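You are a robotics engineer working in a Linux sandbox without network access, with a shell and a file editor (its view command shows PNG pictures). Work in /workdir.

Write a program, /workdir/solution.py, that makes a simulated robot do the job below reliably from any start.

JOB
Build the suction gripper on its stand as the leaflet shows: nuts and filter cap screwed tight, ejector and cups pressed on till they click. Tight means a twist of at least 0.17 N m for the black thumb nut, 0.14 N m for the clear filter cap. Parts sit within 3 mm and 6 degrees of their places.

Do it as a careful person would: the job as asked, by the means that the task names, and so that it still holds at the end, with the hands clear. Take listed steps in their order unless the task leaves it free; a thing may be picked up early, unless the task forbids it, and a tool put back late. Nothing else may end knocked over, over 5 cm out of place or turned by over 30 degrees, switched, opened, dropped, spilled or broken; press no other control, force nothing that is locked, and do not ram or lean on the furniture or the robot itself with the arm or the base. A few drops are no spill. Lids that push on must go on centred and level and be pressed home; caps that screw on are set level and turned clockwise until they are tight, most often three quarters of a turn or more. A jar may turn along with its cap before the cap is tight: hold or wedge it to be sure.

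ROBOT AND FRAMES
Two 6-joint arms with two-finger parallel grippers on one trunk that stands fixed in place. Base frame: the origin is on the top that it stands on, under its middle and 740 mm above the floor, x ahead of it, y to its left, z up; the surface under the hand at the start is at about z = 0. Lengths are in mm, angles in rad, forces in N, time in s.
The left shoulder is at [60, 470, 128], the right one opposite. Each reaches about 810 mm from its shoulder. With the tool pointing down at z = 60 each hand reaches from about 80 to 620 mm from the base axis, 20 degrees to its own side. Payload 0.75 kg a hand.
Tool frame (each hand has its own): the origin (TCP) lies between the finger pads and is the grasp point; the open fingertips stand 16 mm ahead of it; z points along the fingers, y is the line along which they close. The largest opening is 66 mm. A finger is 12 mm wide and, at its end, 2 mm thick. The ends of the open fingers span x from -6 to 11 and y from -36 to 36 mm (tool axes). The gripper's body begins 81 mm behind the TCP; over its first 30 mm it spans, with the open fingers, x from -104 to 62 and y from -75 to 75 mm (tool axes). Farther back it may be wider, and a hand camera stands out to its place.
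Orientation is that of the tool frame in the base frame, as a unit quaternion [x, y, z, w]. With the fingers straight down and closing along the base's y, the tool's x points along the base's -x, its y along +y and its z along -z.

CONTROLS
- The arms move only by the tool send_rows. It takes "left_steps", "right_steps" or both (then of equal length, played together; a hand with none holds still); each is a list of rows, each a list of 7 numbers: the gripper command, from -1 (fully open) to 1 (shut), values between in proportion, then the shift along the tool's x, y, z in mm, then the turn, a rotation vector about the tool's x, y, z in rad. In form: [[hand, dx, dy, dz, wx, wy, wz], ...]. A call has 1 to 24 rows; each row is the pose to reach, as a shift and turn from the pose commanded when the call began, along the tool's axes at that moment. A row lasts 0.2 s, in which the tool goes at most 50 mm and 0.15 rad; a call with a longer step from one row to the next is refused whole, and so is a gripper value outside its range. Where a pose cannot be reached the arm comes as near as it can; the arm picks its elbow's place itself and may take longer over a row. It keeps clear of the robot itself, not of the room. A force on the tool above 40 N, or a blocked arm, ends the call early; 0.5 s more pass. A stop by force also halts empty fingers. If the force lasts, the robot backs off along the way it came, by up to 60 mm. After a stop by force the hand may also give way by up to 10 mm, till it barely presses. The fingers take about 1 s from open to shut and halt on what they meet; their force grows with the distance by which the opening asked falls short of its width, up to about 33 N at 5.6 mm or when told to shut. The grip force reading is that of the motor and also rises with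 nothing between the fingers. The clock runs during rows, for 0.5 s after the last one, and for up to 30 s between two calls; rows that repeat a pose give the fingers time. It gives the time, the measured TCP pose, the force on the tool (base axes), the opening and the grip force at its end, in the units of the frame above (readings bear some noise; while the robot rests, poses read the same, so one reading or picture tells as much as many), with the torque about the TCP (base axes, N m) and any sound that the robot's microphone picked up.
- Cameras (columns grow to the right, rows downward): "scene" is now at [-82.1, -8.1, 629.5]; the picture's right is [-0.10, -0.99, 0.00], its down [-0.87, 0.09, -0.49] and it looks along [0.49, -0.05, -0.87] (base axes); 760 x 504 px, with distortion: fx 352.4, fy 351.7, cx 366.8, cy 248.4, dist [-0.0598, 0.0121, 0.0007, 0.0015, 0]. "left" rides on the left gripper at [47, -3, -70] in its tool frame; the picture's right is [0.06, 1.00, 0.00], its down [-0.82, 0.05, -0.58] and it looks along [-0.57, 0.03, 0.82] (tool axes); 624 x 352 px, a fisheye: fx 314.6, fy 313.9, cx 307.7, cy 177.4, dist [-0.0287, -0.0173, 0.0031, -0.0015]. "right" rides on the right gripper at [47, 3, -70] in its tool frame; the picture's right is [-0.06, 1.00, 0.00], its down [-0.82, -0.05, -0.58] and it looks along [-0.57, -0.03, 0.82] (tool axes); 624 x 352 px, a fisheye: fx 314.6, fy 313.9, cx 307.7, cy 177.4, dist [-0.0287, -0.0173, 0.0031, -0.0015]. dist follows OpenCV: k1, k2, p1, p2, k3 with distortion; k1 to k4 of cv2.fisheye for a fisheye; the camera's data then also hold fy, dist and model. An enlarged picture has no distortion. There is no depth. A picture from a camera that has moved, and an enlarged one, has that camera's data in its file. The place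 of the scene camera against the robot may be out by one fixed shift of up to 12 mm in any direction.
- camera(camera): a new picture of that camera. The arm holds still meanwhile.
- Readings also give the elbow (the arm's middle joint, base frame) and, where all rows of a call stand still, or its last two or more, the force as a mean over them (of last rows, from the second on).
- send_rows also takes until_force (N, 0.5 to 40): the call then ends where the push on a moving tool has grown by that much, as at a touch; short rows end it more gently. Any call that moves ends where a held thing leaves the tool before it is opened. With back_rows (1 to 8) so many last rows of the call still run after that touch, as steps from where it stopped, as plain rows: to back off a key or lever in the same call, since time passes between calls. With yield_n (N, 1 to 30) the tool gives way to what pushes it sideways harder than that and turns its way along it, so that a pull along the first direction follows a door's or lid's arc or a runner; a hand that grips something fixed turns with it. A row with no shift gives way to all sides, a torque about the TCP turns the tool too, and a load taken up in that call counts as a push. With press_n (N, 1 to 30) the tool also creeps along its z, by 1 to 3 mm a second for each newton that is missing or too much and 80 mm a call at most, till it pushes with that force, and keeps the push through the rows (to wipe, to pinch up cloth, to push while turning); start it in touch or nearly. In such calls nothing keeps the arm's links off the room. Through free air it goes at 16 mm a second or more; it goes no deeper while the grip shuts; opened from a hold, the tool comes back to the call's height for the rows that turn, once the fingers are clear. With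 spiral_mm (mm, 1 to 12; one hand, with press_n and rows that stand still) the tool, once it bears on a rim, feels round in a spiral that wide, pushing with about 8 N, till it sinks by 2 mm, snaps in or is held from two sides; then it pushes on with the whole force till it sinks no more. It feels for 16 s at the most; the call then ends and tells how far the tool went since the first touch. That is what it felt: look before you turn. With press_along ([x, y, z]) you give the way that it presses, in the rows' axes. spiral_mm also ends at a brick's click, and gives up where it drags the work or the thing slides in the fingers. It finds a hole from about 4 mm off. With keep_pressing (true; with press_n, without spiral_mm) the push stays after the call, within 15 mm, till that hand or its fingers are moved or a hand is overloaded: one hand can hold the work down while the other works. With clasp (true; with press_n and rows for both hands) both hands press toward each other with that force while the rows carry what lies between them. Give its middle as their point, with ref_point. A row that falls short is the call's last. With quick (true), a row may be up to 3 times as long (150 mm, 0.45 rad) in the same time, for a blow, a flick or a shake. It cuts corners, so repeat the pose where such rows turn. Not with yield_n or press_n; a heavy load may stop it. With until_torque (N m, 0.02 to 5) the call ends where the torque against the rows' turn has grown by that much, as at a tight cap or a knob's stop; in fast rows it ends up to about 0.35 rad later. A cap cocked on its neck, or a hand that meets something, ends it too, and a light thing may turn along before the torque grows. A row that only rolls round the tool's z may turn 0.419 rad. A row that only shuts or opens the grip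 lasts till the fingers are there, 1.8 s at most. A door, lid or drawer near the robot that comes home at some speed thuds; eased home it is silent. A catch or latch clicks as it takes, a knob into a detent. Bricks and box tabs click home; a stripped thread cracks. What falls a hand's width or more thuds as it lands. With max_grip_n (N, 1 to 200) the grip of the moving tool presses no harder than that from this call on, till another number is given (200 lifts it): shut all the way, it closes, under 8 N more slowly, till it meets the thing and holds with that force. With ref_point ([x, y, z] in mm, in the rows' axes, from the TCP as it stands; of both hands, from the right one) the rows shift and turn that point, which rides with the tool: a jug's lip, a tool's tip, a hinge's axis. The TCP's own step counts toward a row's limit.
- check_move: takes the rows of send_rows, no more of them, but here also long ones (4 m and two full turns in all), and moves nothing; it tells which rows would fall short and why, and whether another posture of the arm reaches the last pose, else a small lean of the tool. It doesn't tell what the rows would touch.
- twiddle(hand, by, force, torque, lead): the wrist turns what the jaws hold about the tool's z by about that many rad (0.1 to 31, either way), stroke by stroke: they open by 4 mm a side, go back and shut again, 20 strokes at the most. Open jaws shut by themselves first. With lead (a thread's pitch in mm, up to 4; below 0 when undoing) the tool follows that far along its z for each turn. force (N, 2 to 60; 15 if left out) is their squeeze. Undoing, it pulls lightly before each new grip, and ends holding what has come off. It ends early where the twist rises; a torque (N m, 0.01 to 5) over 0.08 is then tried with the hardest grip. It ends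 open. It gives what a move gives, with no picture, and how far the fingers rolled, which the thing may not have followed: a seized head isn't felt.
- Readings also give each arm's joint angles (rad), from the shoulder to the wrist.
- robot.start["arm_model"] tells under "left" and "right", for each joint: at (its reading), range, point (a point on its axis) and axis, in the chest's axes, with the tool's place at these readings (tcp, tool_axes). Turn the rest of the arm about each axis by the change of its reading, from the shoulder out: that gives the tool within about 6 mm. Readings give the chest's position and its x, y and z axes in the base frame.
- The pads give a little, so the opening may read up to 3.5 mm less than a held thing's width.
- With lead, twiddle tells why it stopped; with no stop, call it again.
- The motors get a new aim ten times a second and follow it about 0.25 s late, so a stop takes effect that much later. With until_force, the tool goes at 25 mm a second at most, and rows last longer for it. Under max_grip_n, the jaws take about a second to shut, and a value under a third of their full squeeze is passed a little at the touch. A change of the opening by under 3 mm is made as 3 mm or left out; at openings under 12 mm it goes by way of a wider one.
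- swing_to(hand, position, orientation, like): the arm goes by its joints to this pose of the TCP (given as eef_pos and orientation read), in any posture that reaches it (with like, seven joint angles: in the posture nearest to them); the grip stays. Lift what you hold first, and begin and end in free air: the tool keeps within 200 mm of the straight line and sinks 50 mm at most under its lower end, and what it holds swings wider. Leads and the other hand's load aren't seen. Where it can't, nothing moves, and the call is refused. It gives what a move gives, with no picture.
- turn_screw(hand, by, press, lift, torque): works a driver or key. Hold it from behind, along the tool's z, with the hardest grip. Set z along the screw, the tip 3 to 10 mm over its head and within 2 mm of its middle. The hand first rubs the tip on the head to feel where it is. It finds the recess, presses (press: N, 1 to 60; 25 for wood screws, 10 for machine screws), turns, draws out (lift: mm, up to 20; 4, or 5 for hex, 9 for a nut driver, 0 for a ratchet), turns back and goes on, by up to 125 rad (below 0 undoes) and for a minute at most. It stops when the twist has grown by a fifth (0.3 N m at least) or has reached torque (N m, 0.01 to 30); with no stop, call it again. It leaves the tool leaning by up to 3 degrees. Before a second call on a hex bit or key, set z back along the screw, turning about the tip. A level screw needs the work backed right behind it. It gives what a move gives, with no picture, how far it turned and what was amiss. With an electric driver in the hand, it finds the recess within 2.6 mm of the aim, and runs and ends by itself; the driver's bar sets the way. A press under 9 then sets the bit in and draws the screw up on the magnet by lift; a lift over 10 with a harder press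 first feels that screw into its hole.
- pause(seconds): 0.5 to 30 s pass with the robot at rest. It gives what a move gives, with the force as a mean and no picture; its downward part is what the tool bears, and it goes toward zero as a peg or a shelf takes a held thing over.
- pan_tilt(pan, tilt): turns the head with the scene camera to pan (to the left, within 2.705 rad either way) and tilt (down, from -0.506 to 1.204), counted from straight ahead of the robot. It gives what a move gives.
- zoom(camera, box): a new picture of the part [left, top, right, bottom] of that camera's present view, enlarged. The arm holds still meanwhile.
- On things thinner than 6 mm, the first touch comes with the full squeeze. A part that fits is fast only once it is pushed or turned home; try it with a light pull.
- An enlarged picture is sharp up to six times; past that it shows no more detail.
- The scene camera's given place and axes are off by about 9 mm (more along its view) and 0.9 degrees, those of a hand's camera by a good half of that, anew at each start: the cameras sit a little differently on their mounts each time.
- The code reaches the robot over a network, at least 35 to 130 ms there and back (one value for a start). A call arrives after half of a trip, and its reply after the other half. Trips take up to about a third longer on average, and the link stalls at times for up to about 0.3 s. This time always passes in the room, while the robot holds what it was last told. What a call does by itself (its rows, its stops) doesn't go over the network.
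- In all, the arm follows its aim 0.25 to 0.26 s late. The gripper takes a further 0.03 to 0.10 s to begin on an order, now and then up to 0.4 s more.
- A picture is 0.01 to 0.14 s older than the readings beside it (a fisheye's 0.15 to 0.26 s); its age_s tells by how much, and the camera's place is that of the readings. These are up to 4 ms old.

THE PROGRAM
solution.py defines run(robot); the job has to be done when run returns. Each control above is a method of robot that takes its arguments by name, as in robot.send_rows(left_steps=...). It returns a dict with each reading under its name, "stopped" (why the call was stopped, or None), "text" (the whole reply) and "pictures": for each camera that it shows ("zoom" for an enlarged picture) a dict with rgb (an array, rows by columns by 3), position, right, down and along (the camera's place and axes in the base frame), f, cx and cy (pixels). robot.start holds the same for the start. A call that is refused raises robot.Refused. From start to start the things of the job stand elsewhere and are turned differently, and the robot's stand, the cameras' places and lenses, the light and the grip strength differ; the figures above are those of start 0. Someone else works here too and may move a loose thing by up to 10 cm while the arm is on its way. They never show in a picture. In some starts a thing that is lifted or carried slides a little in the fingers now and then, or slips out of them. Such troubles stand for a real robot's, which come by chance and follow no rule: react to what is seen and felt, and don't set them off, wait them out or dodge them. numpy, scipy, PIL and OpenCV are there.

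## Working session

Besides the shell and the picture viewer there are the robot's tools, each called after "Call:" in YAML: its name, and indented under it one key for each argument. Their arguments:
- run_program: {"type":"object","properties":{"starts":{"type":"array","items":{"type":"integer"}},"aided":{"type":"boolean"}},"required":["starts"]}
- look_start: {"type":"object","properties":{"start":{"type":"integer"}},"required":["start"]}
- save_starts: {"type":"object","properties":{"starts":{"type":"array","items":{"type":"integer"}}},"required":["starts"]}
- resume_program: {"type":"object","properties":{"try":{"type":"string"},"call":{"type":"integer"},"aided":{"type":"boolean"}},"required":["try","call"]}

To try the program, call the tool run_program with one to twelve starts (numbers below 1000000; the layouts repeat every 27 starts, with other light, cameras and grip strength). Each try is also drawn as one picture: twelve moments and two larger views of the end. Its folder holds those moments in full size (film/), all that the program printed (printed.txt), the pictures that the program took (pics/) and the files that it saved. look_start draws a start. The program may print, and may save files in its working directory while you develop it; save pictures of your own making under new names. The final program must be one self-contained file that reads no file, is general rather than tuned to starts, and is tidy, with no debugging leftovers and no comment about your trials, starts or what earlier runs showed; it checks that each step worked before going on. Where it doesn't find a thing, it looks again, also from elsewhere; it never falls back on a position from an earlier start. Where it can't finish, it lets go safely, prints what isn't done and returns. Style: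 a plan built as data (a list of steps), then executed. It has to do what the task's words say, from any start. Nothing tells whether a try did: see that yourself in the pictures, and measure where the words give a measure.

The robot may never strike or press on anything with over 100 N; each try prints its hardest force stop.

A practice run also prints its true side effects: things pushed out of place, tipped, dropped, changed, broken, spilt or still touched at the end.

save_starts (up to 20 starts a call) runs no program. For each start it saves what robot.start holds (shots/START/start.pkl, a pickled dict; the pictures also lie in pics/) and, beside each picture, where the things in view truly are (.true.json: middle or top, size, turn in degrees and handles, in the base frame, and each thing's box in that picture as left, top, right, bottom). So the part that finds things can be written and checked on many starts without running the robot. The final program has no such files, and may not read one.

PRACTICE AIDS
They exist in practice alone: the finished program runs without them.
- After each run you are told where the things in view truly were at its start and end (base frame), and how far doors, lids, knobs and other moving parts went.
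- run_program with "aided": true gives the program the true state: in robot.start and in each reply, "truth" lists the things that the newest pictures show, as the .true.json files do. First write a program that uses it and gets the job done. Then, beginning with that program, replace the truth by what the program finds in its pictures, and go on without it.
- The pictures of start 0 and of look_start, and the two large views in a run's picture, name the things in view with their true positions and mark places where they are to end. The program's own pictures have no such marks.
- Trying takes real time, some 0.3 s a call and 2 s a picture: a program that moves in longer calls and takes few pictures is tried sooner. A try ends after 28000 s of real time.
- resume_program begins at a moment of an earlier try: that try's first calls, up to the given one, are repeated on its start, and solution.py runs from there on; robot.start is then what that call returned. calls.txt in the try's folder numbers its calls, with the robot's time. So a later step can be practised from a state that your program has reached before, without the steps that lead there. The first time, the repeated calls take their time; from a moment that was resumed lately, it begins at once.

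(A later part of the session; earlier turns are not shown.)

```bash
cd /workdir; cat src/40_*.py
```

```text
# ---------------------------------------------------------------- arms

UPPER_ARM, UPPER_ARM_BEND = np.hypot(59.55, 300), np.arctan2(59.55, 300)
FOREARM, WRIST_TO_TCP = 300.0, 199.75
WIDEST = 66.0
SHOULDERS = {"left": np.array([60.0, 470.0, 128.0]), "right": np.array([60.0, -470.0, 128.0])}
READING_SIGNS = {"left": np.array([-1, 1, 1, -1, 1, -1]), "right": np.ones(6)}
JOINTS_LOW = np.array([-2.9, -1.6, 0.3, -2.2, 0.25, -2.9])
JOINTS_HIGH = np.array([2.9, 1.12, 2.8, 2.2, 2.08, 2.9])
LAG_LOW = np.array([-10, -32, -26, -10, -12, -13]) / 1000
LAG_HIGH = np.array([10, 14, 14, 10, 12, 13]) / 1000
SLACK = np.array([19, 44, 38, 17, 16, 18]) / 1000
DEAD_BAND = np.array([10, 24, 17, 7, 6, 7]) / 1000
JOINT_STIFFNESS = np.array([88, 245, 235, 57, 78, 10])
FINGERS_DOWN = np.diag([-1.0, 1.0, -1.0])
WIDE, CLOSE = 0.096, 0.212
STEP, LIGHT_PUSH = 4.5, 5.0


def arm_layout(shoulder, joints):
    """Tool poses, elbows and wrists for rows of joint angles."""
    waist, upper, lower = joints[:, :1], joints[:, 1:2] + UPPER_ARM_BEND, joints[:, 1:2] + joints[:, 2:3]
    outward = np.c_[np.cos(waist), np.sin(waist), 0 * waist]
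    elbows = shoulder + UPPER_ARM * (np.sin(upper) * outward + np.cos(upper) * UP)
    wrists = elbows + FOREARM * (np.sin(lower) * outward + np.cos(lower) * UP)
    turns = Rotation.from_euler("ZY", np.c_[waist, lower - np.pi / 2]) * Rotation.from_euler("XYX", joints[:, 3:])
    poses = np.tile(np.eye(4), (len(joints), 1, 1))
    poses[:, :3, :3] = turns.as_matrix() @ rot_y(np.pi / 2)
    poses[:, :3, 3] = wrists + WRIST_TO_TCP * poses[:, :3, 2]
    return poses, elbows, wrists


def arm_angles(shoulder, poses):
    """Joint angles, elbow up, for rows of tool poses; a pose out of reach gives a straight elbow."""
    x, y, z = (poses[:, :3, 3] - WRIST_TO_TCP * poses[:, :3, 2] - shoulder).T
    span, lean, waist = np.sqrt(x * x + y * y + z * z), np.arctan2(np.hypot(x, y), z), np.arctan2(y, x)
    upper, lower = (np.arccos(np.clip((a * a + span * span - b * b) / (2 * a * span), -1, 1))
                    for a, b in ((UPPER_ARM, FOREARM), (FOREARM, UPPER_ARM)))
    forearm = Rotation.from_euler("ZY", np.c_[waist, lean + lower - np.pi / 2]).as_matrix()
    m = forearm.transpose(0, 2, 1) @ poses[:, :3, :3] @ rot_y(-np.pi / 2)
    return np.c_[waist, lean - upper - UPPER_ARM_BEND, upper + lower + UPPER_ARM_BEND,
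                 np.arctan2(m[:, 1, 0], -m[:, 2, 0]), np.arccos(np.clip(m[:, 0, 0], -1, 1)),
                 np.arctan2(m[:, 0, 1], m[:, 0, 2])]


def in_range(joints):
    return ((joints > JOINTS_LOW) & (joints < JOINTS_HIGH)).all(-1)


def grip_for(width):
    return float(np.clip(1 - 2 * width / WIDEST, -1, 1))


class Trouble(Exception):
    """Something didn't go as expected."""


class Arm:
    """One arm: its readings, its commanded joints, and what the cameras have taught about its errors."""

    def __init__(self, robot, name):
        self.robot, self.name, self.shoulder = robot, name, SHOULDERS[name]
        self.read(robot.start)
        self.aim, self.grip, self.back, self.bearing = self.joints, -1.0, SLACK, SLACK
        self.stated_mount = inverse(self.stated(self.joints)) @ camera_pose(robot.start["pictures"][name])
        self.mount, self.balance = self.stated_mount, np.ones(3)
        self.errors = np.zeros(14)
        self.doubt = np.diag(np.array([0.035, 0.015, 0.015, 0.06, 0.06, 0.06, 0.003, 0.003,
                                       1.0, 1.0, 1.0, 0.008, 0.008, 0.008]) ** 2)
        self.fix, self.taught_at = np.eye(4), np.zeros(6)
        self.part, self.hold, self.sketch, self.sketched_at, self.clicked = None, None, None, 0.0, False

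    @property
    def laden(self):
        return self.part is not None and not self.part.kind.small

    def read(self, reply):
        joints = np.delete(reply[self.name + "_joint angles"], 2) * READING_SIGNS[self.name]
        self.read_pose(frame(self.stated(joints)[:3, :3], reply[self.name + "_eef_pos"]))
        self.opening = reply[self.name + "_grip_width"]
        self.wrench = np.r_[reply[self.name + "_wrist_force"], reply[self.name + "_torque"]]

    def read_pose(self, pose):
        self.joints = arm_angles(self.shoulder, pose[None])[0]

    def stated(self, joints):
        """The tool pose as the robot states it."""
        return arm_layout(self.shoulder, joints[None])[0][0]

    @staticmethod
    def bending(joints, errors):
        """True minus read joint angles: fixed offsets, and a sag that grows with the reach."""
        reach = np.sin(joints[:, 1:2] + UPPER_ARM_BEND) + np.sin(joints[:, 1:2] + joints[:, 2:3]) - 1.4
        return errors[:6] + reach * np.r_[0, errors[6:8], 0, 0, 0]

    def layout(self, joints, errors=None):
        """True tool poses, elbows and wrists for rows of read joint angles."""
        errors = self.errors if errors is None else errors
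        poses, elbows, wrists = arm_layout(self.shoulder, joints + self.bending(joints, errors))
        return self.fix @ poses @ nudged(np.eye(4), errors[8:]), elbows, wrists

    def pose(self, joints=None):
        return self.layout((self.joints if joints is None else joints)[None])[0][0]

    def solve(self, poses):
        """The joint readings at which the tool truly stands at these poses."""
        flanges = inverse(self.fix) @ np.reshape(poses, (-1, 4, 4)) @ inverse(nudged(np.eye(4), self.errors[8:]))
        joints = arm_angles(self.shoulder, flanges)
        return (joints - self.bending(joints, self.errors)).reshape(np.shape(poses)[:-2] + (6,))

    def camera_doubt(self):
        """How the camera's pose depends on the errors, and its covariance along its own axes."""
        nudges = self.errors + 1e-5 * np.eye(len(self.errors))
        camera = self.pose() @ self.mount
        slopes = np.array([offset(self.layout(self.joints[None], e)[0][0] @ self.mount, camera) for e in nudges]).T
        slopes /= 1e-5
        play = 4.0 if self.laden else 1.0
        return slopes, slopes @ self.doubt @ slopes.T + np.linalg.inv(stiffness([1.0] * 3 + [0.25] * 3)) * play

    def learn(self, camera, information):
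        """Take in where a picture has shown the camera to be."""
        slopes, spread = self.camera_doubt()
        gain = self.doubt @ slopes.T @ np.linalg.inv(spread)
        if not self.laden and np.abs(self.joints - self.taught_at).max() > 0.2:
            self.taught_at = self.joints
            self.errors = self.errors + gain @ offset(camera, self.pose() @ self.mount)
            self.doubt = self.doubt - gain @ (spread - np.linalg.inv(information)) @ gain.T
        self.fix = camera @ inverse(self.pose() @ self.mount)

    def call(self, control, **arguments):
        opening = self.opening
        reply = getattr(self.robot, control)(**arguments)
        self.read(reply)
        self.clicked |= any(sound in reply.get("heard", "") for sound in ("click", "snap"))
        if reply["stopped"]:
            self.aim = self.joints
        if self.part and ("left the tool" in (reply["stopped"] or "") or self.opening < min(opening / 2, 6)):
            part, self.part = self.part, None
            part.lost = True
            raise Trouble(f"the {part.kind.name} slipped out of the fingers")
        return reply

    def follow(self, path, **options):
        """Command these joint angles row by row. Returns the last reply."""
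        rows = []
        for before, after in zip([self.aim, *path], path):
            step = offset(self.stated(after), self.stated(before))
            rows += list(np.linspace(before, after, int(max(norm(step[:3]) / 46, norm(step[3:]) / 0.145)) + 2)[1:])
        for first in range(0, len(rows), 24):
            stretch, origin = np.array(rows[first:first + 24]), self.stated(self.aim)
            steps = [[self.grip, *offset(pose, origin).tolist()] for pose in arm_layout(self.shoulder, stretch)[0]]
            reply = self.call("send_rows", **{self.name + "_steps": steps}, **options)
            if reply["stopped"]:
                break
            self.aim = self.joints + np.clip(stretch[-1] - self.joints, LAG_LOW, LAG_HIGH)
        return reply

    def sweep(self, corners, pace):
        """Rows along straight stretches in joint space that ease in and out; pace is in mm a row."""
        corners = np.array([self.aim, *corners])
        fine = np.vstack([np.linspace(a, b, 40, endpoint=False) for a, b in zip(corners, corners[1:])] + [corners[-1]])
        poses = arm_layout(self.shoulder, fine)[0]
        turns = Rotation.from_matrix(poses[1:, :3, :3] @ poses[:-1, :3, :3].transpose(0, 2, 1)).magnitude()
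        lengths = np.max([np.linalg.norm(np.diff(poses[:, :3, 3], axis=0), axis=1) / pace, turns / 0.14], 0)
        way = np.r_[0, np.cumsum(lengths + 1e-9)]
        count = int(way[-1]) + 2
        steps = np.minimum(np.minimum(np.arange(count) + 1, np.arange(count, 0, -1)) / 2, 1)
        marks = np.cumsum(steps) / steps.sum() * way[-1]
        return list(np.array([np.interp(marks, way, column) for column in fine.T]).T)

    def line(self, start, end):
        """Joint angles along a straight line between two true poses."""
        move = gap(end, start)
        shares = np.linspace(0, 1, int(norm(move[:3]) / 15) + 2)[1:]
        return self.solve([frame(rot(move[3:] * s) @ start[:3, :3], start[:3, 3] + move[:3] * s) for s in shares])

    def come_down(self, corners, pace):
        """Sweep along these joint angles, and end with every joint bearing against its friction as self.back says."""
        rows, self.bearing = self.sweep([*corners[:-1], corners[-1] + self.back], pace), self.back
        return self.follow([*rows, *(corners[-1] + self.back * share for share in (0.8, 0.55, 0.3, 0.1, 0))])

    def bear_for(self, pose):
        """Let each joint bear the way that it turns when the tool sinks on this pose."""
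        rise = self.solve(raised(pose, 12)) - self.solve(pose)
        self.back = np.where(np.abs(rise) > 0.003, np.sign(rise), [1, -1, -1, 1, 1, 1]) * np.maximum(np.abs(rise), SLACK)

    def settle(self, pose, within=0.9):
        """Come down again and again on a true pose, correcting the command, till the tool stands there."""
        for gain in (1.0, 0.7, 0.5):
            if norm(gap(self.pose(), pose) * [1, 1, 0.25, 30, 30, 15]) < within:
                break
            self.come_down([self.aim + gain * (self.solve(pose) - self.joints)], 15)
            note('   settle', deg6(gap(self.pose(), pose)))  #DEV

    def glide(self, pose, pace=6, **options):
        """Go straight to a true pose; the command of a joint that has to turn round first crosses its dead band."""
        path = self.line(self.pose(), pose)
        ways = path[-1] - self.joints
        turning = (ways * self.bearing > 0) & (np.abs(ways) > 0.006)
        lag = self.aim - self.joints + turning * np.sign(ways) * DEAD_BAND
        self.bearing = np.where(turning, -self.bearing, self.bearing)
        rows = self.sweep([self.joints + lag, *(path + lag)], pace)
        return self.follow([*rows, rows[-1]], **options)

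    def slopes(self):
        """How the tool shifts and turns with each joint."""
        return np.array([gap(self.pose(self.joints + 1e-5 * row), self.pose()) / 1e-5 for row in np.eye(6)])

    def lead(self, wrench):
        """How far the joints' commands have to lead for the tool to press with this force and torque."""
        return self.slopes() @ (wrench / [1000, 1000, 1000, 1, 1, 1]) / JOINT_STIFFNESS

    def lower(self, way, near=0.0, feel=True):
        """Go straight down by about this way, step by step, till the tool is held up.

        Short of the end it then feels round for a way on; if it is near the end, only a little.
        """
        top, lag, asked, circled = self.pose(), self.aim - self.joints, 0.0, 0
        for _ in range(int(way / STEP) + 8):
            asked, before = asked + STEP, self.pose()[2, 3]
            aim = self.solve(raised(top, -asked)) + lag
            self.follow([(self.aim + aim) / 2, aim, aim])
            sunk = top[2, 3] - self.pose()[2, 3]
            note('   lower', asked, deg6(gap(self.pose(), top)), self.wrench[:3])  #DEV
            if sunk > way + STEP:
                break
            if before - self.pose()[2, 3] < STEP / 3:
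                centre, radii = self.solve(raised(top, -sunk)) + lag, (1,) if sunk > way - near else (1, 3, 5)
                if not (feel and sunk < way - 2.5 and circled < 3 and self.feel_round(centre, radii)):
                    break
                asked, circled = top[2, 3] - self.pose()[2, 3], circled + 1
        self.follow([self.joints + lag] * 2)

    def feel_round(self, centre, radii):
        """Bear down lightly and lead the tool round in a spiral, by the wrist alone. Returns whether it sank."""
        height, centre = self.pose()[2, 3], centre + self.lead(np.r_[-LIGHT_PUSH * UP, 0, 0, 0])
        sway, turns = np.linalg.pinv(self.slopes()[3:, [0, 1, 5]])[:2], np.linspace(0, 2, 21)
        for radius in radii:
            spiral = (radius + turns)[:, None] * np.c_[np.cos(2 * np.pi * turns), np.sin(2 * np.pi * turns)]
            self.follow([centre, *(centre + np.pad(spiral @ sway, ((0, 0), (3, 0)))), centre, centre])
            note('   circle', radius, self.pose()[2, 3] - height, self.wrench[:3])  #DEV
            if self.pose()[2, 3] < height - 2:
                return True
        return False

    def press(self, force):
        """Lead the command of each joint on, till the tool bears straight down with this force and no other."""
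        pose = self.pose()  #DEV
        lead = self.lead(self.wrench - np.r_[force * UP, 0, 0, 0])
        self.follow([self.aim + share * lead for share in (0.3, 0.6, 0.8, 1, 1, 1, 1)])
        note('   press', force, self.wrench[:3], deg6(gap(self.pose(), pose)), self.opening, 'SNAP' * self.clicked)  #DEV

    def roll(self, angle, pace=0.4, rest=0, **options):
        """Turn the last joint alone, by so many rad a row, and stand still for so many rows."""
        marks = [*np.linspace(0, angle, int(abs(angle) / pace) + 2)[1:], *[angle] * rest]
        self.aim = self.aim + np.eye(6)[5] * angle
        steps = [[self.grip, 0, 0, 0, 0, 0, float(mark)] for mark in marks]
        return self.call("send_rows", **{self.name + "_steps": steps}, **options)

    def set_opening(self, width, **options):
        self.grip = grip_for(width)
        return self.follow([self.aim] * 2, **options)

    def take(self, thing, point, across):
        """Note that the pads have closed on this point of the thing, and have squared it to them."""
        hold = inverse(self.pose()) @ thing.pose
        point, squaring = apply(hold, point), frame(swing(hold[:3, :3] @ across, [0, 1, 0]))
        self.hold = shift(point[0], 0, point[2]) @ squaring @ shift(*-point) @ hold
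        self.part, self.sketch, thing.origin = thing, None, thing.pose

    def look(self, trim):
        """An enlarged picture from the hand's camera, with this share cut off at either side."""
        height, width = self.robot.start["pictures"][self.name]["rgb"].shape[:2]
        box = [round(trim * width), 0, round((1 - trim) * width), height]
        picture = self.robot.zoom(camera=self.name, box=box)["pictures"]["zoom"]
        self.read_pose(camera_pose(picture) @ inverse(self.stated_mount))
        view = View(picture, self.pose() @ self.mount, self.balance)
        view.riders = [Body(hand_shape(round(self.opening)), inverse(self.mount))]
        if self.part:
            self.part.pose = self.pose() @ self.hold
        return view

    def calibrate(self):
        """Find the camera's colour cast, and its place on the hand from where it sees the open fingers."""
        self.balance = np.ones(3)
        self.balance = self.look(WIDE).white_balance()
        view = self.look(WIDE)
        view.pose, view.riders = self.stated_mount, []
        fingers = Body(hand_shape(round(self.opening)), np.eye(4))
        result, _ = locate(view, [fingers], view, stiffness((5.5, 5.5, 5.5, 0.5, 0.5, 0.5)))
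        note('mount', self.name, result, deg6(gap(view.pose, self.stated_mount)), self.balance)  #DEV
        if result > GOOD_SCORE:
            self.mount = view.pose
        return result > GOOD_SCORE
```

```bash
cd /workdir; cat src/45_*.py
```

```text
# ---------------------------------------------------------------- ways to hold the parts, and routes to their seats

PAD_X = 3.0
HOVER = 55.0
PLAYS = ((7.0, 0.0), (4.5, 0.2), (2.5, 1.8))
CROWDING = ((16, 0.1), (10, 0.3), (6, 0.8), (4, 2.0), (2, 5.0), (0, np.inf))
RELAY_COST, END_ON_COST = 3.5, 4.0
SHARED_SPOT = np.array([170.0, 0.0])

# A hold: the point between the pads, how far it lies along the tool's z, the part's width there, the turn that lays
# the part's y along the line on which the fingers close, their greatest lean about that line (degrees), and a cost.
Hold = collections.namedtuple("Hold", "point depth width turn lean cost")
ACROSS, FLAT, ENDS = np.eye(3), rot_z(np.pi / 2), rot_x(np.pi / 2)
HOLDS = {
    "manifold": [Hold((0, 0, 10), 11.5, 56, ACROSS, 30, 0), *[Hold((x, 0, 10), 11.5, 56, ACROSS, 15, 4) for x in (-22, 22)]],
    "plunger": [Hold((0, 0, 36), 6, 9.6, ACROSS, 180, 0), Hold((0, 0, 23), 13, 10, ACROSS, 180, 2),
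                Hold((0, 0, 47), 10, 10, ACROSS, 30, 2), Hold((0, 0, 27.5), 13.5, 55, ENDS, 0, 6)],
    "keeper": [Hold((0, 0, 4), 11, 52, ACROSS, 30, 0), Hold((0, 0, 4), 14, 52, ACROSS, 8, 2)],
    "nut": [Hold((0, 0, 10), 9.5, 23.4, ACROSS, 180, 0), Hold((0, 0, 10.5), 13, 23.4, ACROSS, 180, 0.9),
            Hold((0, 0, 7.5), 9, 15, ENDS, 0, 1)],
    "filter": [Hold((0, 0, 13), 8, 14, ACROSS, 180, 0), Hold((0, 0, 13), 13, 14, ACROSS, 180, 1),
               Hold((0, 0, 11), 12, 22, ENDS, 0, 2)],
    "cap": [Hold((0, 0, 23), 6, 30.6, ACROSS, 180, 0), Hold((0, 0, 24), 12, 30.6, ACROSS, 180, 0.8),
            Hold((0, 0, 18), 6, 36, ENDS, 0, 2)],
    "ejector": [Hold((0, 0, 24), 8, 40, ACROSS, 180, 0), Hold((0, 0, 24), 12, 40, ACROSS, 180, 0.5),
                Hold((0, 0, 28), 10, 18, FLAT, 180, 0.3), Hold((0, 7, 28), 11, 56, ENDS, 180, 3)],
    "cup": [Hold((0, 0, 17), 8, 21, ACROSS, 180, 0), Hold((0, 0, 17), 12, 21, ACROSS, 180, 0.6),
            Hold((0, 0, 4), 11, 14, ACROSS, 180, 2.5), Hold((0, 0, 13.5), 10, 27, ENDS, 0, 2)]}

Move = collections.namedtuple("Move", "cost arm thing hold grip destination final")


@functools.cache
def grips_of(kind):
    """Tool poses in the part's frame, by hold and by spin about its axis, and the hold that each row belongs to."""
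    grips = []
    for hold in HOLDS[kind.name]:
        leans = [angle for angle in np.arange(-180, 180, 7.5) if abs(angle) <= hold.lean]
        for angle, flip in itertools.product(leans, (0, np.pi) if kind.folds == 1 or not hold.lean else (0,)):
            turn = hold.turn @ rot_y(angle * DEGREE) @ FINGERS_DOWN @ rot_z(flip)
            grips.append((frame(turn, hold.point - turn @ (PAD_X, 0, hold.depth)), hold))
    tools, holds = zip(*grips)
    spins = np.array([frame(rot_z(2 * np.pi * k / kind.folds)) for k in range(kind.folds)])
    return spins @ np.array(tools)[:, None], holds


def crowding(relief, poses, points, wider, under):
    """For each pose, a cost that grows as its points come near what stands on the bench."""
    world = points @ poses[:, :3, :3].transpose(0, 2, 1) + poses[:, None, :3, 3]
    cells, costs = relief.cells(world), np.zeros(len(poses))
    for margin, cost in CROWDING:
        costs[(relief.grown(margin + wider)[cells] > world[..., 2] - under).any(1)] = cost
    return costs


def hand_crowding(relief, tools, opening, spare=0):
    blades, body = hand_points(round(opening))
    return np.maximum(crowding(relief, tools, blades, spare, 1.5 + spare), crowding(relief, tools, body, 6, 6 + spare))


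def arm_strain(relief, arm, joints):
    """For each posture, a cost that grows near the end of the reach; infinite out of range or in collision."""
    _, elbows, wrists = arm.layout(joints)
    forearm = np.linspace(elbows, wrists, 6, axis=1)
    blocked = (relief.at(forearm, 56) > forearm[..., 2] - 50).any(1) | ~in_range(joints)
    cramped = np.minimum(joints - JOINTS_LOW, JOINTS_HIGH - joints) / [0.2, 0.1, 0.5, 0.3, 0.3, 0.3]
    return np.where(blocked, np.inf, (np.clip(1 - cramped, 0, 1) ** 2).sum(1) * 1.5)


def opening_costs(relief, tools, width, plays=PLAYS):
    """For each play between the open fingers and the part, what it costs to have the hand at these poses."""
    return np.array([hand_crowding(relief, tools, min(width + 2 * play, WIDEST)) + cost for play, cost in plays])


def best_opening(relief, tool, width):
    return min(width + 2 * PLAYS[opening_costs(relief, tool[None], width).argmin()][0], WIDEST)


def tool_costs(relief, arms, tools, widths, plays=PLAYS[1:], headroom=HOVER):
    """What it costs each arm to come down on each of these tool poses, round parts of these widths."""
    tilt, roll = np.arccos(np.clip(-tools[:, 2, 2], -1, 1)) / (50 * DEGREE), np.abs(tools[:, 2, 1]) / DEGREE
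    common = np.where((tilt < 1.25) & (roll < 22), 0.6 * tilt ** 2 + tilt ** 4 + (roll / 12) ** 2, np.inf)
    for width in set(widths):
        chosen = np.isfinite(common) & (widths == width)
        common[chosen] += opening_costs(relief, tools[chosen], width, plays).min(0)
    costs, chosen = np.array([common] * len(arms)), np.isfinite(common)
    for row, arm in zip(costs, arms if chosen.any() else ()):
        row[chosen] += np.max([arm_strain(relief, arm, arm.solve(raised(tools[chosen], h))) for h in (0, headroom)], 0)
    return costs


def grip_costs(relief, arms, kind, pose, **options):
    """What it costs each arm to take the part at this pose by each of its grips."""
    grips, holds = grips_of(kind)
    widths = np.repeat([hold.width for hold in holds], kind.folds)
    return tool_costs(relief, arms, pose @ grips.reshape(-1, 4, 4), widths, **options).reshape(len(arms), len(holds), -1)


def relay_poses(bench, relief, kind):
    """Ways to set a part down on bare places, well apart, where both arms have the best chance of reaching it."""
    grid = level_grid((240, 0, 0), 340, 10).reshape(-1, 3)
    room = np.sum([relief.at(grid, round(kind.shape.radius) + rim) < 1 for rim in (14, 30, 46, 62)], 0)
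    spots = []
    for k in np.argsort(np.linalg.norm(grid[:, :2] - SHARED_SPOT, axis=1) / 70 - room):
        if len(spots) < 3 and room[k] and bench.inset(grid[k]) > 90 and all(norm(grid[k] - s) > 80 for s in spots):
            spots.append(grid[k])
    turns = [turn for rest in kind.rests for turn in kind.turned(rest, 45)]
    return [kind.squared(shift(*spot) @ turn) for spot in spots for turn in turns]


def first_move(bench, arms, thing, seat, depth, failures, direct=True, relays=False):
    """The first move of the cheapest way to bring the thing to its seat: at once, or by way of relays on the bench."""
    kind, relief = thing.kind, bench.relief([thing])
    grips, holds = grips_of(kind)
    hold_costs = np.array([hold.cost for hold in holds])
    thing.pose = kind.squared(thing.pose)
    picks = grip_costs(relief, arms, kind, thing.pose) + hold_costs[:, None]
    for tool in failures:
        misses = np.linalg.norm((thing.pose @ grips - tool)[..., :3, :] * [60, 60, 60, 1], axis=(2, 3))
        picks += 2 * np.exp(-(misses / 40) ** 2)
    ends = [seat] + (relay_poses(bench, relief, kind) if relays else [])
    end_on = kind.small & (grips[:, :, 2, :3] @ unit(arms[0].mount[:3, 3]) > np.cos(20 * DEGREE))
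    tables = [grip_costs(relief, arms, kind, seat, headroom=depth + 30) + END_ON_COST * end_on]
    tables += [grip_costs(relief, arms, kind, pose, plays=PLAYS[1:2]) for pose in ends[1:]]
    best = np.array([table.min(2) for table in tables])
    links = (best[:, None] + best[None] + hold_costs).min((2, 3)) + RELAY_COST
    onward = np.r_[0, links[1:, 0]]
    onward = np.minimum(onward, (links + onward).min(1))
    if not direct:
        onward = np.r_[np.inf, np.minimum(onward[1:], 20)]
    totals = picks.min(2) + best + onward[:, None, None]
    end, side, hold = np.unravel_index(totals.argmin(), totals.shape)
    grip, last = (grips[hold, table[side, hold].argmin()] for table in (picks, tables[end]))
    return Move(totals.min(), arms[side], thing, holds[hold], grip, ends[end] @ last @ inverse(grip), end == 0)


def best_move(bench, arms, things, seat, depth, failures):
    """The cheapest move that brings one of these things nearer to the seat; relays are tried only at need."""
    for relays in (False, True):
        moves = [first_move(bench, arms, thing, seat, depth, failures, relays=relays) for thing in things]
        move = min(moves, key=lambda move: move.cost)
        if move.cost < RELAY_COST + 2:
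            break
    return move


def rolled(arm, tool, angle):
    """The tool pose turned about its z, so that the arm's last joint stands at this angle."""
    return tool @ frame(rot_z(angle - arm.solve(tool)[5]))


def best_stroke(relief, arms, tool, width):
    """The arm that can turn its hand farthest at this pose, and the first and last angle of its last joint."""
    angles, strokes = np.linspace(-2.5, 2.5, 26), []
    for arm in arms:
        tools = np.array([rolled(arm, tool, angle) for angle in angles])
        costs = tool_costs(relief, [arm], tools, np.full(len(tools), width))[0]
        strokes += [(angles[b] - angles[a] - costs[a:b + 1].mean(), arm, angles[a], angles[b])
                    for a, b in itertools.combinations(range(len(angles)), 2)]
    worth, *stroke = max(strokes, key=lambda entry: entry[0])
    if np.isinf(worth):
        raise Trouble("there is no room to turn the hand")
    return stroke


def route(relief, arm, pose):
    """Joint angles at the corners of the best clear way to a true pose, or None."""
    start, ends, ways = arm.pose(), np.array([arm.joints, arm.solve(pose)]), []
    for height, tucked in itertools.product((0, 130, 180, 240, 320), (False, True)):
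        tops = arm.solve([raised(end, max(height - end[2, 3], 0)) for end in (start, pose)])
        tops = np.where(in_range(tops)[:, None], tops, ends)
        inner = arm.solve(frame(FINGERS_DOWN, arm.shoulder * [1, 1, 0] + (300, 0, max(height, 130))))
        hubs = np.where([1, 0, 0, 0, 0, 1], tops, inner) if tucked else []
        corners = np.array([ends[0], tops[0], *hubs, tops[1], ends[1]])
        joints = np.vstack([np.linspace(a, b, int(np.abs(b - a).max() / 0.04) + 2) for a, b in zip(corners, corners[1:])])
        tools = arm.layout(joints)[0]
        away = np.min([np.linalg.norm(tools[:, :2, 3] - end[:2, 3], axis=1) for end in (start, pose)], 0) > 25
        costs = np.zeros(len(tools))
        for spare, chosen, worst in ((0, away | True, 40), (14, away, 3)):
            near = hand_crowding(relief, tools[chosen], arm.opening, spare)
            if arm.part:
                near += crowding(relief, tools[chosen] @ arm.hold, arm.part.shape.dots, spare, spare - 2)
            costs[chosen] += np.minimum(near, worst)
        costs += 40 * np.isinf(arm_strain(relief, arm, joints))
        ways.append((costs.sum() + 0.03 * len(joints), corners[1:]))
    return min(ways, key=lambda way: way[0])
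```

```bash
cd /workdir; cat src/50_*.py
```

```text
# ---------------------------------------------------------------- looking and handling

HEAD_TILT = 1.15
PARKS = {"left": (380, 430, 250), "right": (380, -400, 250)}
VANTAGES = {"left": ((250, 250, 130, 0), (250, 120, 140, -60), (250, 60, 140, -120)),
            "right": ((250, -300, 130, 0), (250, -120, 140, 60), (230, -60, 130, 120))}


class Cell:
    """The robot at its bench: what it knows, and the skills that the steps are made of."""

    def __init__(self, robot):
        self.robot, self.bench = robot, Bench()
        self.arms = [Arm(robot, name) for name in SHOULDERS]
        self.head, self.failures, self.last_place = None, [], SHARED_SPOT

    def travel(self, arm, pose):
        """Bring the tool to a true pose by a clear way; the other arm makes room first."""
        for other in self.arms:
            if other is not arm and norm(other.pose()[:3, 3] - PARKS[other.name]) > 60 and self.head is not None:
                self.park(other)
        self.move(arm, pose)

    def move(self, arm, pose):
        if norm(gap(pose, arm.pose()) * [1, 1, 1, 100, 100, 100]) > 120:
            arm.fix = np.eye(4)
        cost, corners = route(self.bench.relief([arm.part]), arm, pose)
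        arm.bear_for(raised(pose, -25))
        reply = arm.come_down(corners, 28 if arm.part else 40)
        note('  move', arm.name, 'cost', cost, pose[:3, 3].round(), deg6(gap(arm.pose(), pose)))  #DEV
        if reply["stopped"] or norm(arm.pose()[:3, 3] - pose[:3, 3]) > 30:
            raise Trouble(f"the {arm.name} arm fell short: {reply['stopped']}")

    def park(self, arm):
        self.move(arm, frame(FINGERS_DOWN, PARKS[arm.name]))

    def head_picture(self):
        """The whole bench, stitched from enlargements of the head camera's view."""
        lens = self.robot.start["pictures"]["scene"]
        size = np.array(lens["rgb"].shape[1::-1])
        tile = np.round(0.68 * lens["f"] * size / size[0])
        pictures = []
        for middle in itertools.product((-0.53, 0.05, 0.62), (-0.31, -0.02, 0.26)):
            corner = np.clip(np.round([lens["cx"], lens["cy"]] + lens["f"] * np.array(middle) - tile / 2), 0, size - tile)
            box = np.r_[corner, corner + tile].astype(int).tolist()
            pictures.append(self.robot.zoom(camera="scene", box=box)["pictures"]["zoom"])
        return stitched(pictures)

    def survey(self, hints=()):
        """Park the arms and bring the map up to date with the head camera; hints are things that may be there."""
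        bench = self.bench
        for arm in self.arms:
            if norm(arm.pose()[:3, 3] - PARKS[arm.name]) > 30:
                self.park(arm)
        if self.head is None:
            self.robot.pan_tilt(pan=0.0, tilt=HEAD_TILT)
            view = self.first_sight(self.head_picture())
        else:
            view = View(self.head_picture(), *self.head)
        bench.update(view, hints)
        note('survey', [(t.kind.name, round(t.score, 2), t.middle.round().tolist()) for t in bench.things if not t.fitted])  #DEV
        show(view, bench.bodies(), 'survey')  #DEV
        return view

    def first_sight(self, picture):
        """Find where the head camera truly is, from the arms' bases and the large things on the bench."""
        bench, bases = self.bench, self.bench.fixtures[:2]
        balance = View(picture, np.eye(4)).white_balance()
        view = View(picture, camera_pose(picture), balance)
        locate(view, bases, view, stiffness((11, 11, 14, 0.7, 0.7, 0.7)))
        bench.trace(view)
        bench.find(view, [kind for kind in KINDS.values() if not kind.small])
        for reaches in ((6, 4, 2), (4, 2)):
            free = {body: tied(body, (20, 20, 0.05, 0.02, 0.02, 3)) for body in bench.landmarks()}
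            fit([view], bench.landmarks() + bases, free | {view: stiffness((12, 12, 12, 1, 1, 1))}, reaches=reaches)
        bench.trace(view)
        bench.fixtures += [Body(KEEPER_REST, raised(keeper.pose, -keeper.kind.lift)) for keeper in bench.named("keeper")]
        for stand in bench.named("stand"):
            stand.fitted = True
        self.head = view.pose, balance
        return view

    def calibrate(self, arm):
        """Learn the arm's errors from pictures of the bench taken in several postures."""
        arm.grip, mounted, sightings = -1.0, False, 0
        for x, y, z, yaw in VANTAGES[arm.name]:
            self.travel(arm, frame(rot_z(yaw * DEGREE) @ FINGERS_DOWN, (x, y, z)))
            mounted = mounted or arm.calibrate()
            sightings += mounted and self.localise(arm, arm.look(WIDE))
        if sightings < 2:
            raise Trouble(f"the {arm.name} hand's camera couldn't be placed")

    def localise(self, arm, view, anchors=()):
        """Correct the arm's pose by the large things in the picture, above all by the anchors."""
        others, fingers, fix = self.bench.bodies([arm.part]), view.riders, arm.fix
        guess = view.pose  #DEV
        arm.fix = np.eye(4)
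        view.pose = arm.pose() @ arm.mount
        if arm.part:
            view.riders = [*fingers, Body(arm.part.shape, inverse(arm.mount) @ arm.hold)]
        loose = [body for body in self.bench.landmarks() if body in others and body not in anchors
                 and view.holds(view.project(apply(body.pose, body.shape.dots)), -60).mean() > 0.1]
        result = 0.0
        if loose or anchors:
            information = np.linalg.inv(arm.camera_doubt()[1])
            result, information = locate(view, [*anchors, *loose], view, information, others, loose)
        note('  localise', result, ''.join(b.kind.name[0] for b in (*anchors, *loose)), deg6(gap(view.pose @ inverse(arm.mount), arm.pose())))  #DEV
        if result > FAIR_SCORE:
            arm.learn(view.pose, information)
        else:
            arm.fix = fix
        view.pose, view.riders = arm.pose() @ arm.mount, fingers
        if arm.part:
            arm.part.pose = arm.pose() @ arm.hold
        return result > FAIR_SCORE

    def refind(self, view, thing, spreads, axes=np.eye(3)):
        """Fit a thing that is about where it is thought to be. Returns whether it is there."""
        start = thing.pose
        thing.score = pursue(view, thing, spreads, axes, self.bench.bodies(), FAIR_SCORE)
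        thing.pose = thing.kind.like(thing.pose, start) if thing.score > POOR_SCORE else start
        note('  refind', thing.kind.name, _DEV['tries'], np.r_[thing.middle - apply(start, thing.shape.middle), deg6(gap(thing.pose, start))[3:]], true(thing))  #DEV
        show(view, [b for b in self.bench.bodies() if b is thing or norm(b.middle - thing.middle) < 200], thing.kind.name)  #DEV
        return thing.score > POOR_SCORE

    def spot(self, view, thing):
        """Find a loose thing again; where it isn't clearly as it was, try all the ways in which it may rest."""
        turn, start = 140 / thing.shape.radius, thing.pose
        self.refind(view, thing, [(2.5, 2.5, 0.8, turn / 8, turn / 8, turn), (6, 6, 1.2, turn / 8, turn / 8, 2 * turn)])
        for rare in (False, True):
            if thing.score < (FAIR_SCORE if rare else GOOD_SCORE):
                known, reach = self.bench.bodies([thing]), thing.shape.radius + 30
                for rival in self.bench.candidates(view, thing.kind, known, thing.middle, reach, rare):
                    if rival.score > max(thing.score + 0.06, FAIR_SCORE):
                        note('  rival', rival.score, rival.middle - thing.middle, angle_between(rival.pose[:3, 2], thing.pose[:3, 2]), true(rival))  #DEV
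                        thing.pose, thing.score = thing.kind.like(rival.pose, start), rival.score
        if thing.score < POOR_SCORE:
            thing.lost = True
            raise Trouble(f"the {thing.kind.name} isn't where it was")

    def measure(self, arm, view):
        """Find how the part sits in the fingers: follow its sketch, or else fit its drawing and sketch it anew."""
        part, tool, turn = arm.part, arm.pose(), 40 / arm.part.shape.radius
        spreads = [(1.2, 0.4, 1.2, turn / 3, turn, turn / 3), (3, 0.4, 3, turn / 3, 2 * turn, turn / 3),
                   (4, 0.6, 4, turn / 2, 8 * turn, turn / 2)]
        if arm.sketch and abs(arm.opening - arm.sketched_at) < 1.5:
            trace, best = Body(arm.sketch, part.pose), arm.sketch.score
            unmoved = score(view, trace)
            result = pursue(view, trace, spreads, tool[:3, :3], (), 0.88 * best)
            if result > 0.72 * best:
                was = part.pose  #DEV
                if result > unmoved + 0.05 * best:
                    part.pose, arm.hold = trace.pose, inverse(tool) @ trace.pose
                note('  follow', part.kind.name, unmoved / best, np.array(_DEV['tries']) / best * 100, deg6(gap(part.pose, was)) if part.pose is not was else '', arm.opening)  #DEV
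                show(view, [b for b in self.bench.bodies() if norm(b.middle - part.middle) < 200], 'held')  #DEV
                return
            note('  sketch lost', unmoved / best, np.array(_DEV['tries']) / best * 100)  #DEV
        self.refind(view, part, spreads, tool[:3, :3])
        arm.hold, arm.sketch, arm.sketched_at = inverse(tool) @ part.pose, Sketch(view, part), arm.opening

    def pick(self, move):
        """Take the thing as planned. Returns False, with nothing taken, if it lies otherwise than was thought."""
        arm, thing = move.arm, move.thing
        note(' plan', arm.name, thing.kind.name, move.cost, thing.middle.round(), 'final' if move.final else move.destination[:3, 3].round(), 'w', move.hold.width, 'tilts', [round(np.degrees(np.arccos(-(p @ move.grip)[2, 2].clip(-1, 1)))) for p in (thing.pose, move.destination)])  #DEV
        if np.isinf(move.cost):
            raise Trouble(f"there is no way to get hold of the {thing.kind.name}")
        planned = thing.pose @ move.grip
        opening = best_opening(self.bench.relief([thing]), planned, move.hold.width)
        arm.grip = grip_for(opening)
        self.travel(arm, raised(planned, HOVER))
        height = min(thing.skin[:, 2].max() - planned[2, 3] + 25, 42)
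        for attempt in range(4):
            view = arm.look(CLOSE if attempt else WIDE)
            if not attempt:
                self.localise(arm, view)
            self.spot(view, thing)
            tool = thing.pose @ move.grip
            if norm(gap(tool, planned) * [1, 1, 1, 30, 30, 30]) > 6 + 3 * attempt:
                return False
            if attempt and norm(gap(tool, arm.pose())[:2]) < 1.5:
                break
            arm.settle(raised(tool, height), within=1.0)
        arm.glide(tool)
        note('  at grip', deg6(gap(arm.pose(), tool)))  #DEV
        reply = arm.set_opening(0, max_grip_n=thing.kind.squeeze)
        note('  shut', arm.opening, reply[arm.name + '_grip_force'], deg6(gap(arm.pose(), tool)))  #DEV
        if not move.hold.width - 8 < arm.opening < move.hold.width + 4:
            self.failures.append(planned)
            arm.set_opening(opening)
            raise Trouble(f"the fingers didn't close on the {thing.kind.name} as they should")
        arm.take(thing, move.hold.point, move.grip[:3, 1])
        self.measure(arm, arm.look(CLOSE))
        arm.glide(raised(arm.pose(), HOVER), 12)
        return True

    def let_go(self, arm, rise):
        """Open the fingers as far as there is room, and rise."""
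        part, arm.part = arm.part, None
        part.pose = arm.pose() @ arm.hold
        arm.set_opening(best_opening(self.bench.relief([part]), arm.pose(), arm.opening + 1.5))
        arm.glide(raised(arm.pose(), rise), 10)

    def set_down(self, arm, destination):
        """Put the held part on the bench at this pose, and see how it has come to rest."""
        part = arm.part
        self.travel(arm, raised(destination @ inverse(arm.hold), 35))
        self.localise(arm, arm.look(WIDE))
        self.measure(arm, arm.look(CLOSE))
        arm.settle(raised(part.kind.like(destination, part.pose) @ inverse(arm.hold), 8), within=2.0)
        arm.lower((arm.pose() @ arm.hold)[2, 3] - destination[2, 3], feel=False)
        self.let_go(arm, HOVER)
        part.pose = frame(part.kind.like(destination, part.pose)[:3, :3], np.r_[part.pose[:2, 3], destination[2, 3]])
        self.spot(arm.look(CLOSE), part)

    def put_aside(self, arm):
        """Put the held part back, or down on a bare place if that suits the hand better."""
        part, relief = arm.part, self.bench.relief([arm.part])
        spins = [frame(rot_z(2 * np.pi * k / part.kind.folds)) for k in range(part.kind.folds)]
        poses = np.array([part.origin] + [pose @ spin for pose in relay_poses(self.bench, relief, part.kind)
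                                          for spin in spins if part.kind.small])
        costs = tool_costs(relief, [arm], poses @ inverse(arm.hold), np.full(len(poses), arm.opening))[0]
        self.set_down(arm, poses[costs.argmin()])

    def withdraw(self, arm):
        """Rise straight up till the hand is clear of the work; empty fingers open a little first."""
        if arm.pose()[2, 3] < 130:
            if not arm.part and arm.grip > grip_for(arm.opening - 3):
                arm.set_opening(arm.opening + 12)
            pose = arm.pose()
            rises = [rise for rise in (155 - pose[2, 3], 45, 25) if in_range(arm.solve(raised(pose, rise)))]
            if rises:
                arm.glide(raised(pose, rises[0]), 12)

    def recover(self, hints=()):
        """Empty the hands, and look at the whole bench again."""
        for arm in self.arms:
            self.withdraw(arm)
            if arm.part:
                self.put_aside(arm)
        self.survey(hints)

    def search(self, kind):
        """Look for a thing of this kind with the hand cameras, beginning at the middle of the bench."""
        bench, relief = self.bench, self.bench.relief()
        spots = [spot for spot in level_grid((260, 0, 0), 480, 160).reshape(-1, 3) if bench.inset(spot) > 0]
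        for number, spot in enumerate(sorted(spots, key=lambda spot: norm(spot[:2] - self.last_place))):
            yaws = np.arange(0, 360, 30) * DEGREE
            tools = np.array([frame(rot_z(yaw) @ FINGERS_DOWN, spot + rot_z(yaw) @ (-70, 0, 130)) for yaw in yaws])
            costs = tool_costs(relief, self.arms, tools, np.full(len(tools), 52.0), headroom=0) + np.cos(yaws) / 2
            side, best = np.unravel_index(costs.argmin(), costs.shape)
            if np.isfinite(costs.min()):
                arm = self.arms[side]
                arm.grip = -1.0
                self.travel(arm, tools[best])
                view = arm.look(WIDE)
                self.localise(arm, view)
                bench.find(view, [kind], middle=spot, reach=200)
                show(view, bench.bodies(), 'search')  #DEV
                if bench.loose(kind.name):
                    return
        raise Trouble(f"no {kind.name} is to be seen")

    def line_up(self, arm, seat, anchors, heights):
        """Bring the held part straight over its seat, at each of these heights in turn."""
        part = arm.part
        for attempt in range(len(heights) + 3):
            view = arm.look(CLOSE)
            self.localise(arm, view, anchors)
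            self.measure(arm, view)
            home = part.kind.like(seat, part.pose)
            miss = gap(part.pose, home)
            note('  line up', deg6(miss), true(part, anchors[0]))  #DEV
            if attempt >= len(heights) and norm(miss * np.r_[1, 1, 0, [part.shape.radius / 2] * 3]) < 1.1:
                break
            arm.settle(raised(home @ inverse(arm.hold), heights[min(attempt, len(heights) - 1)]))
```

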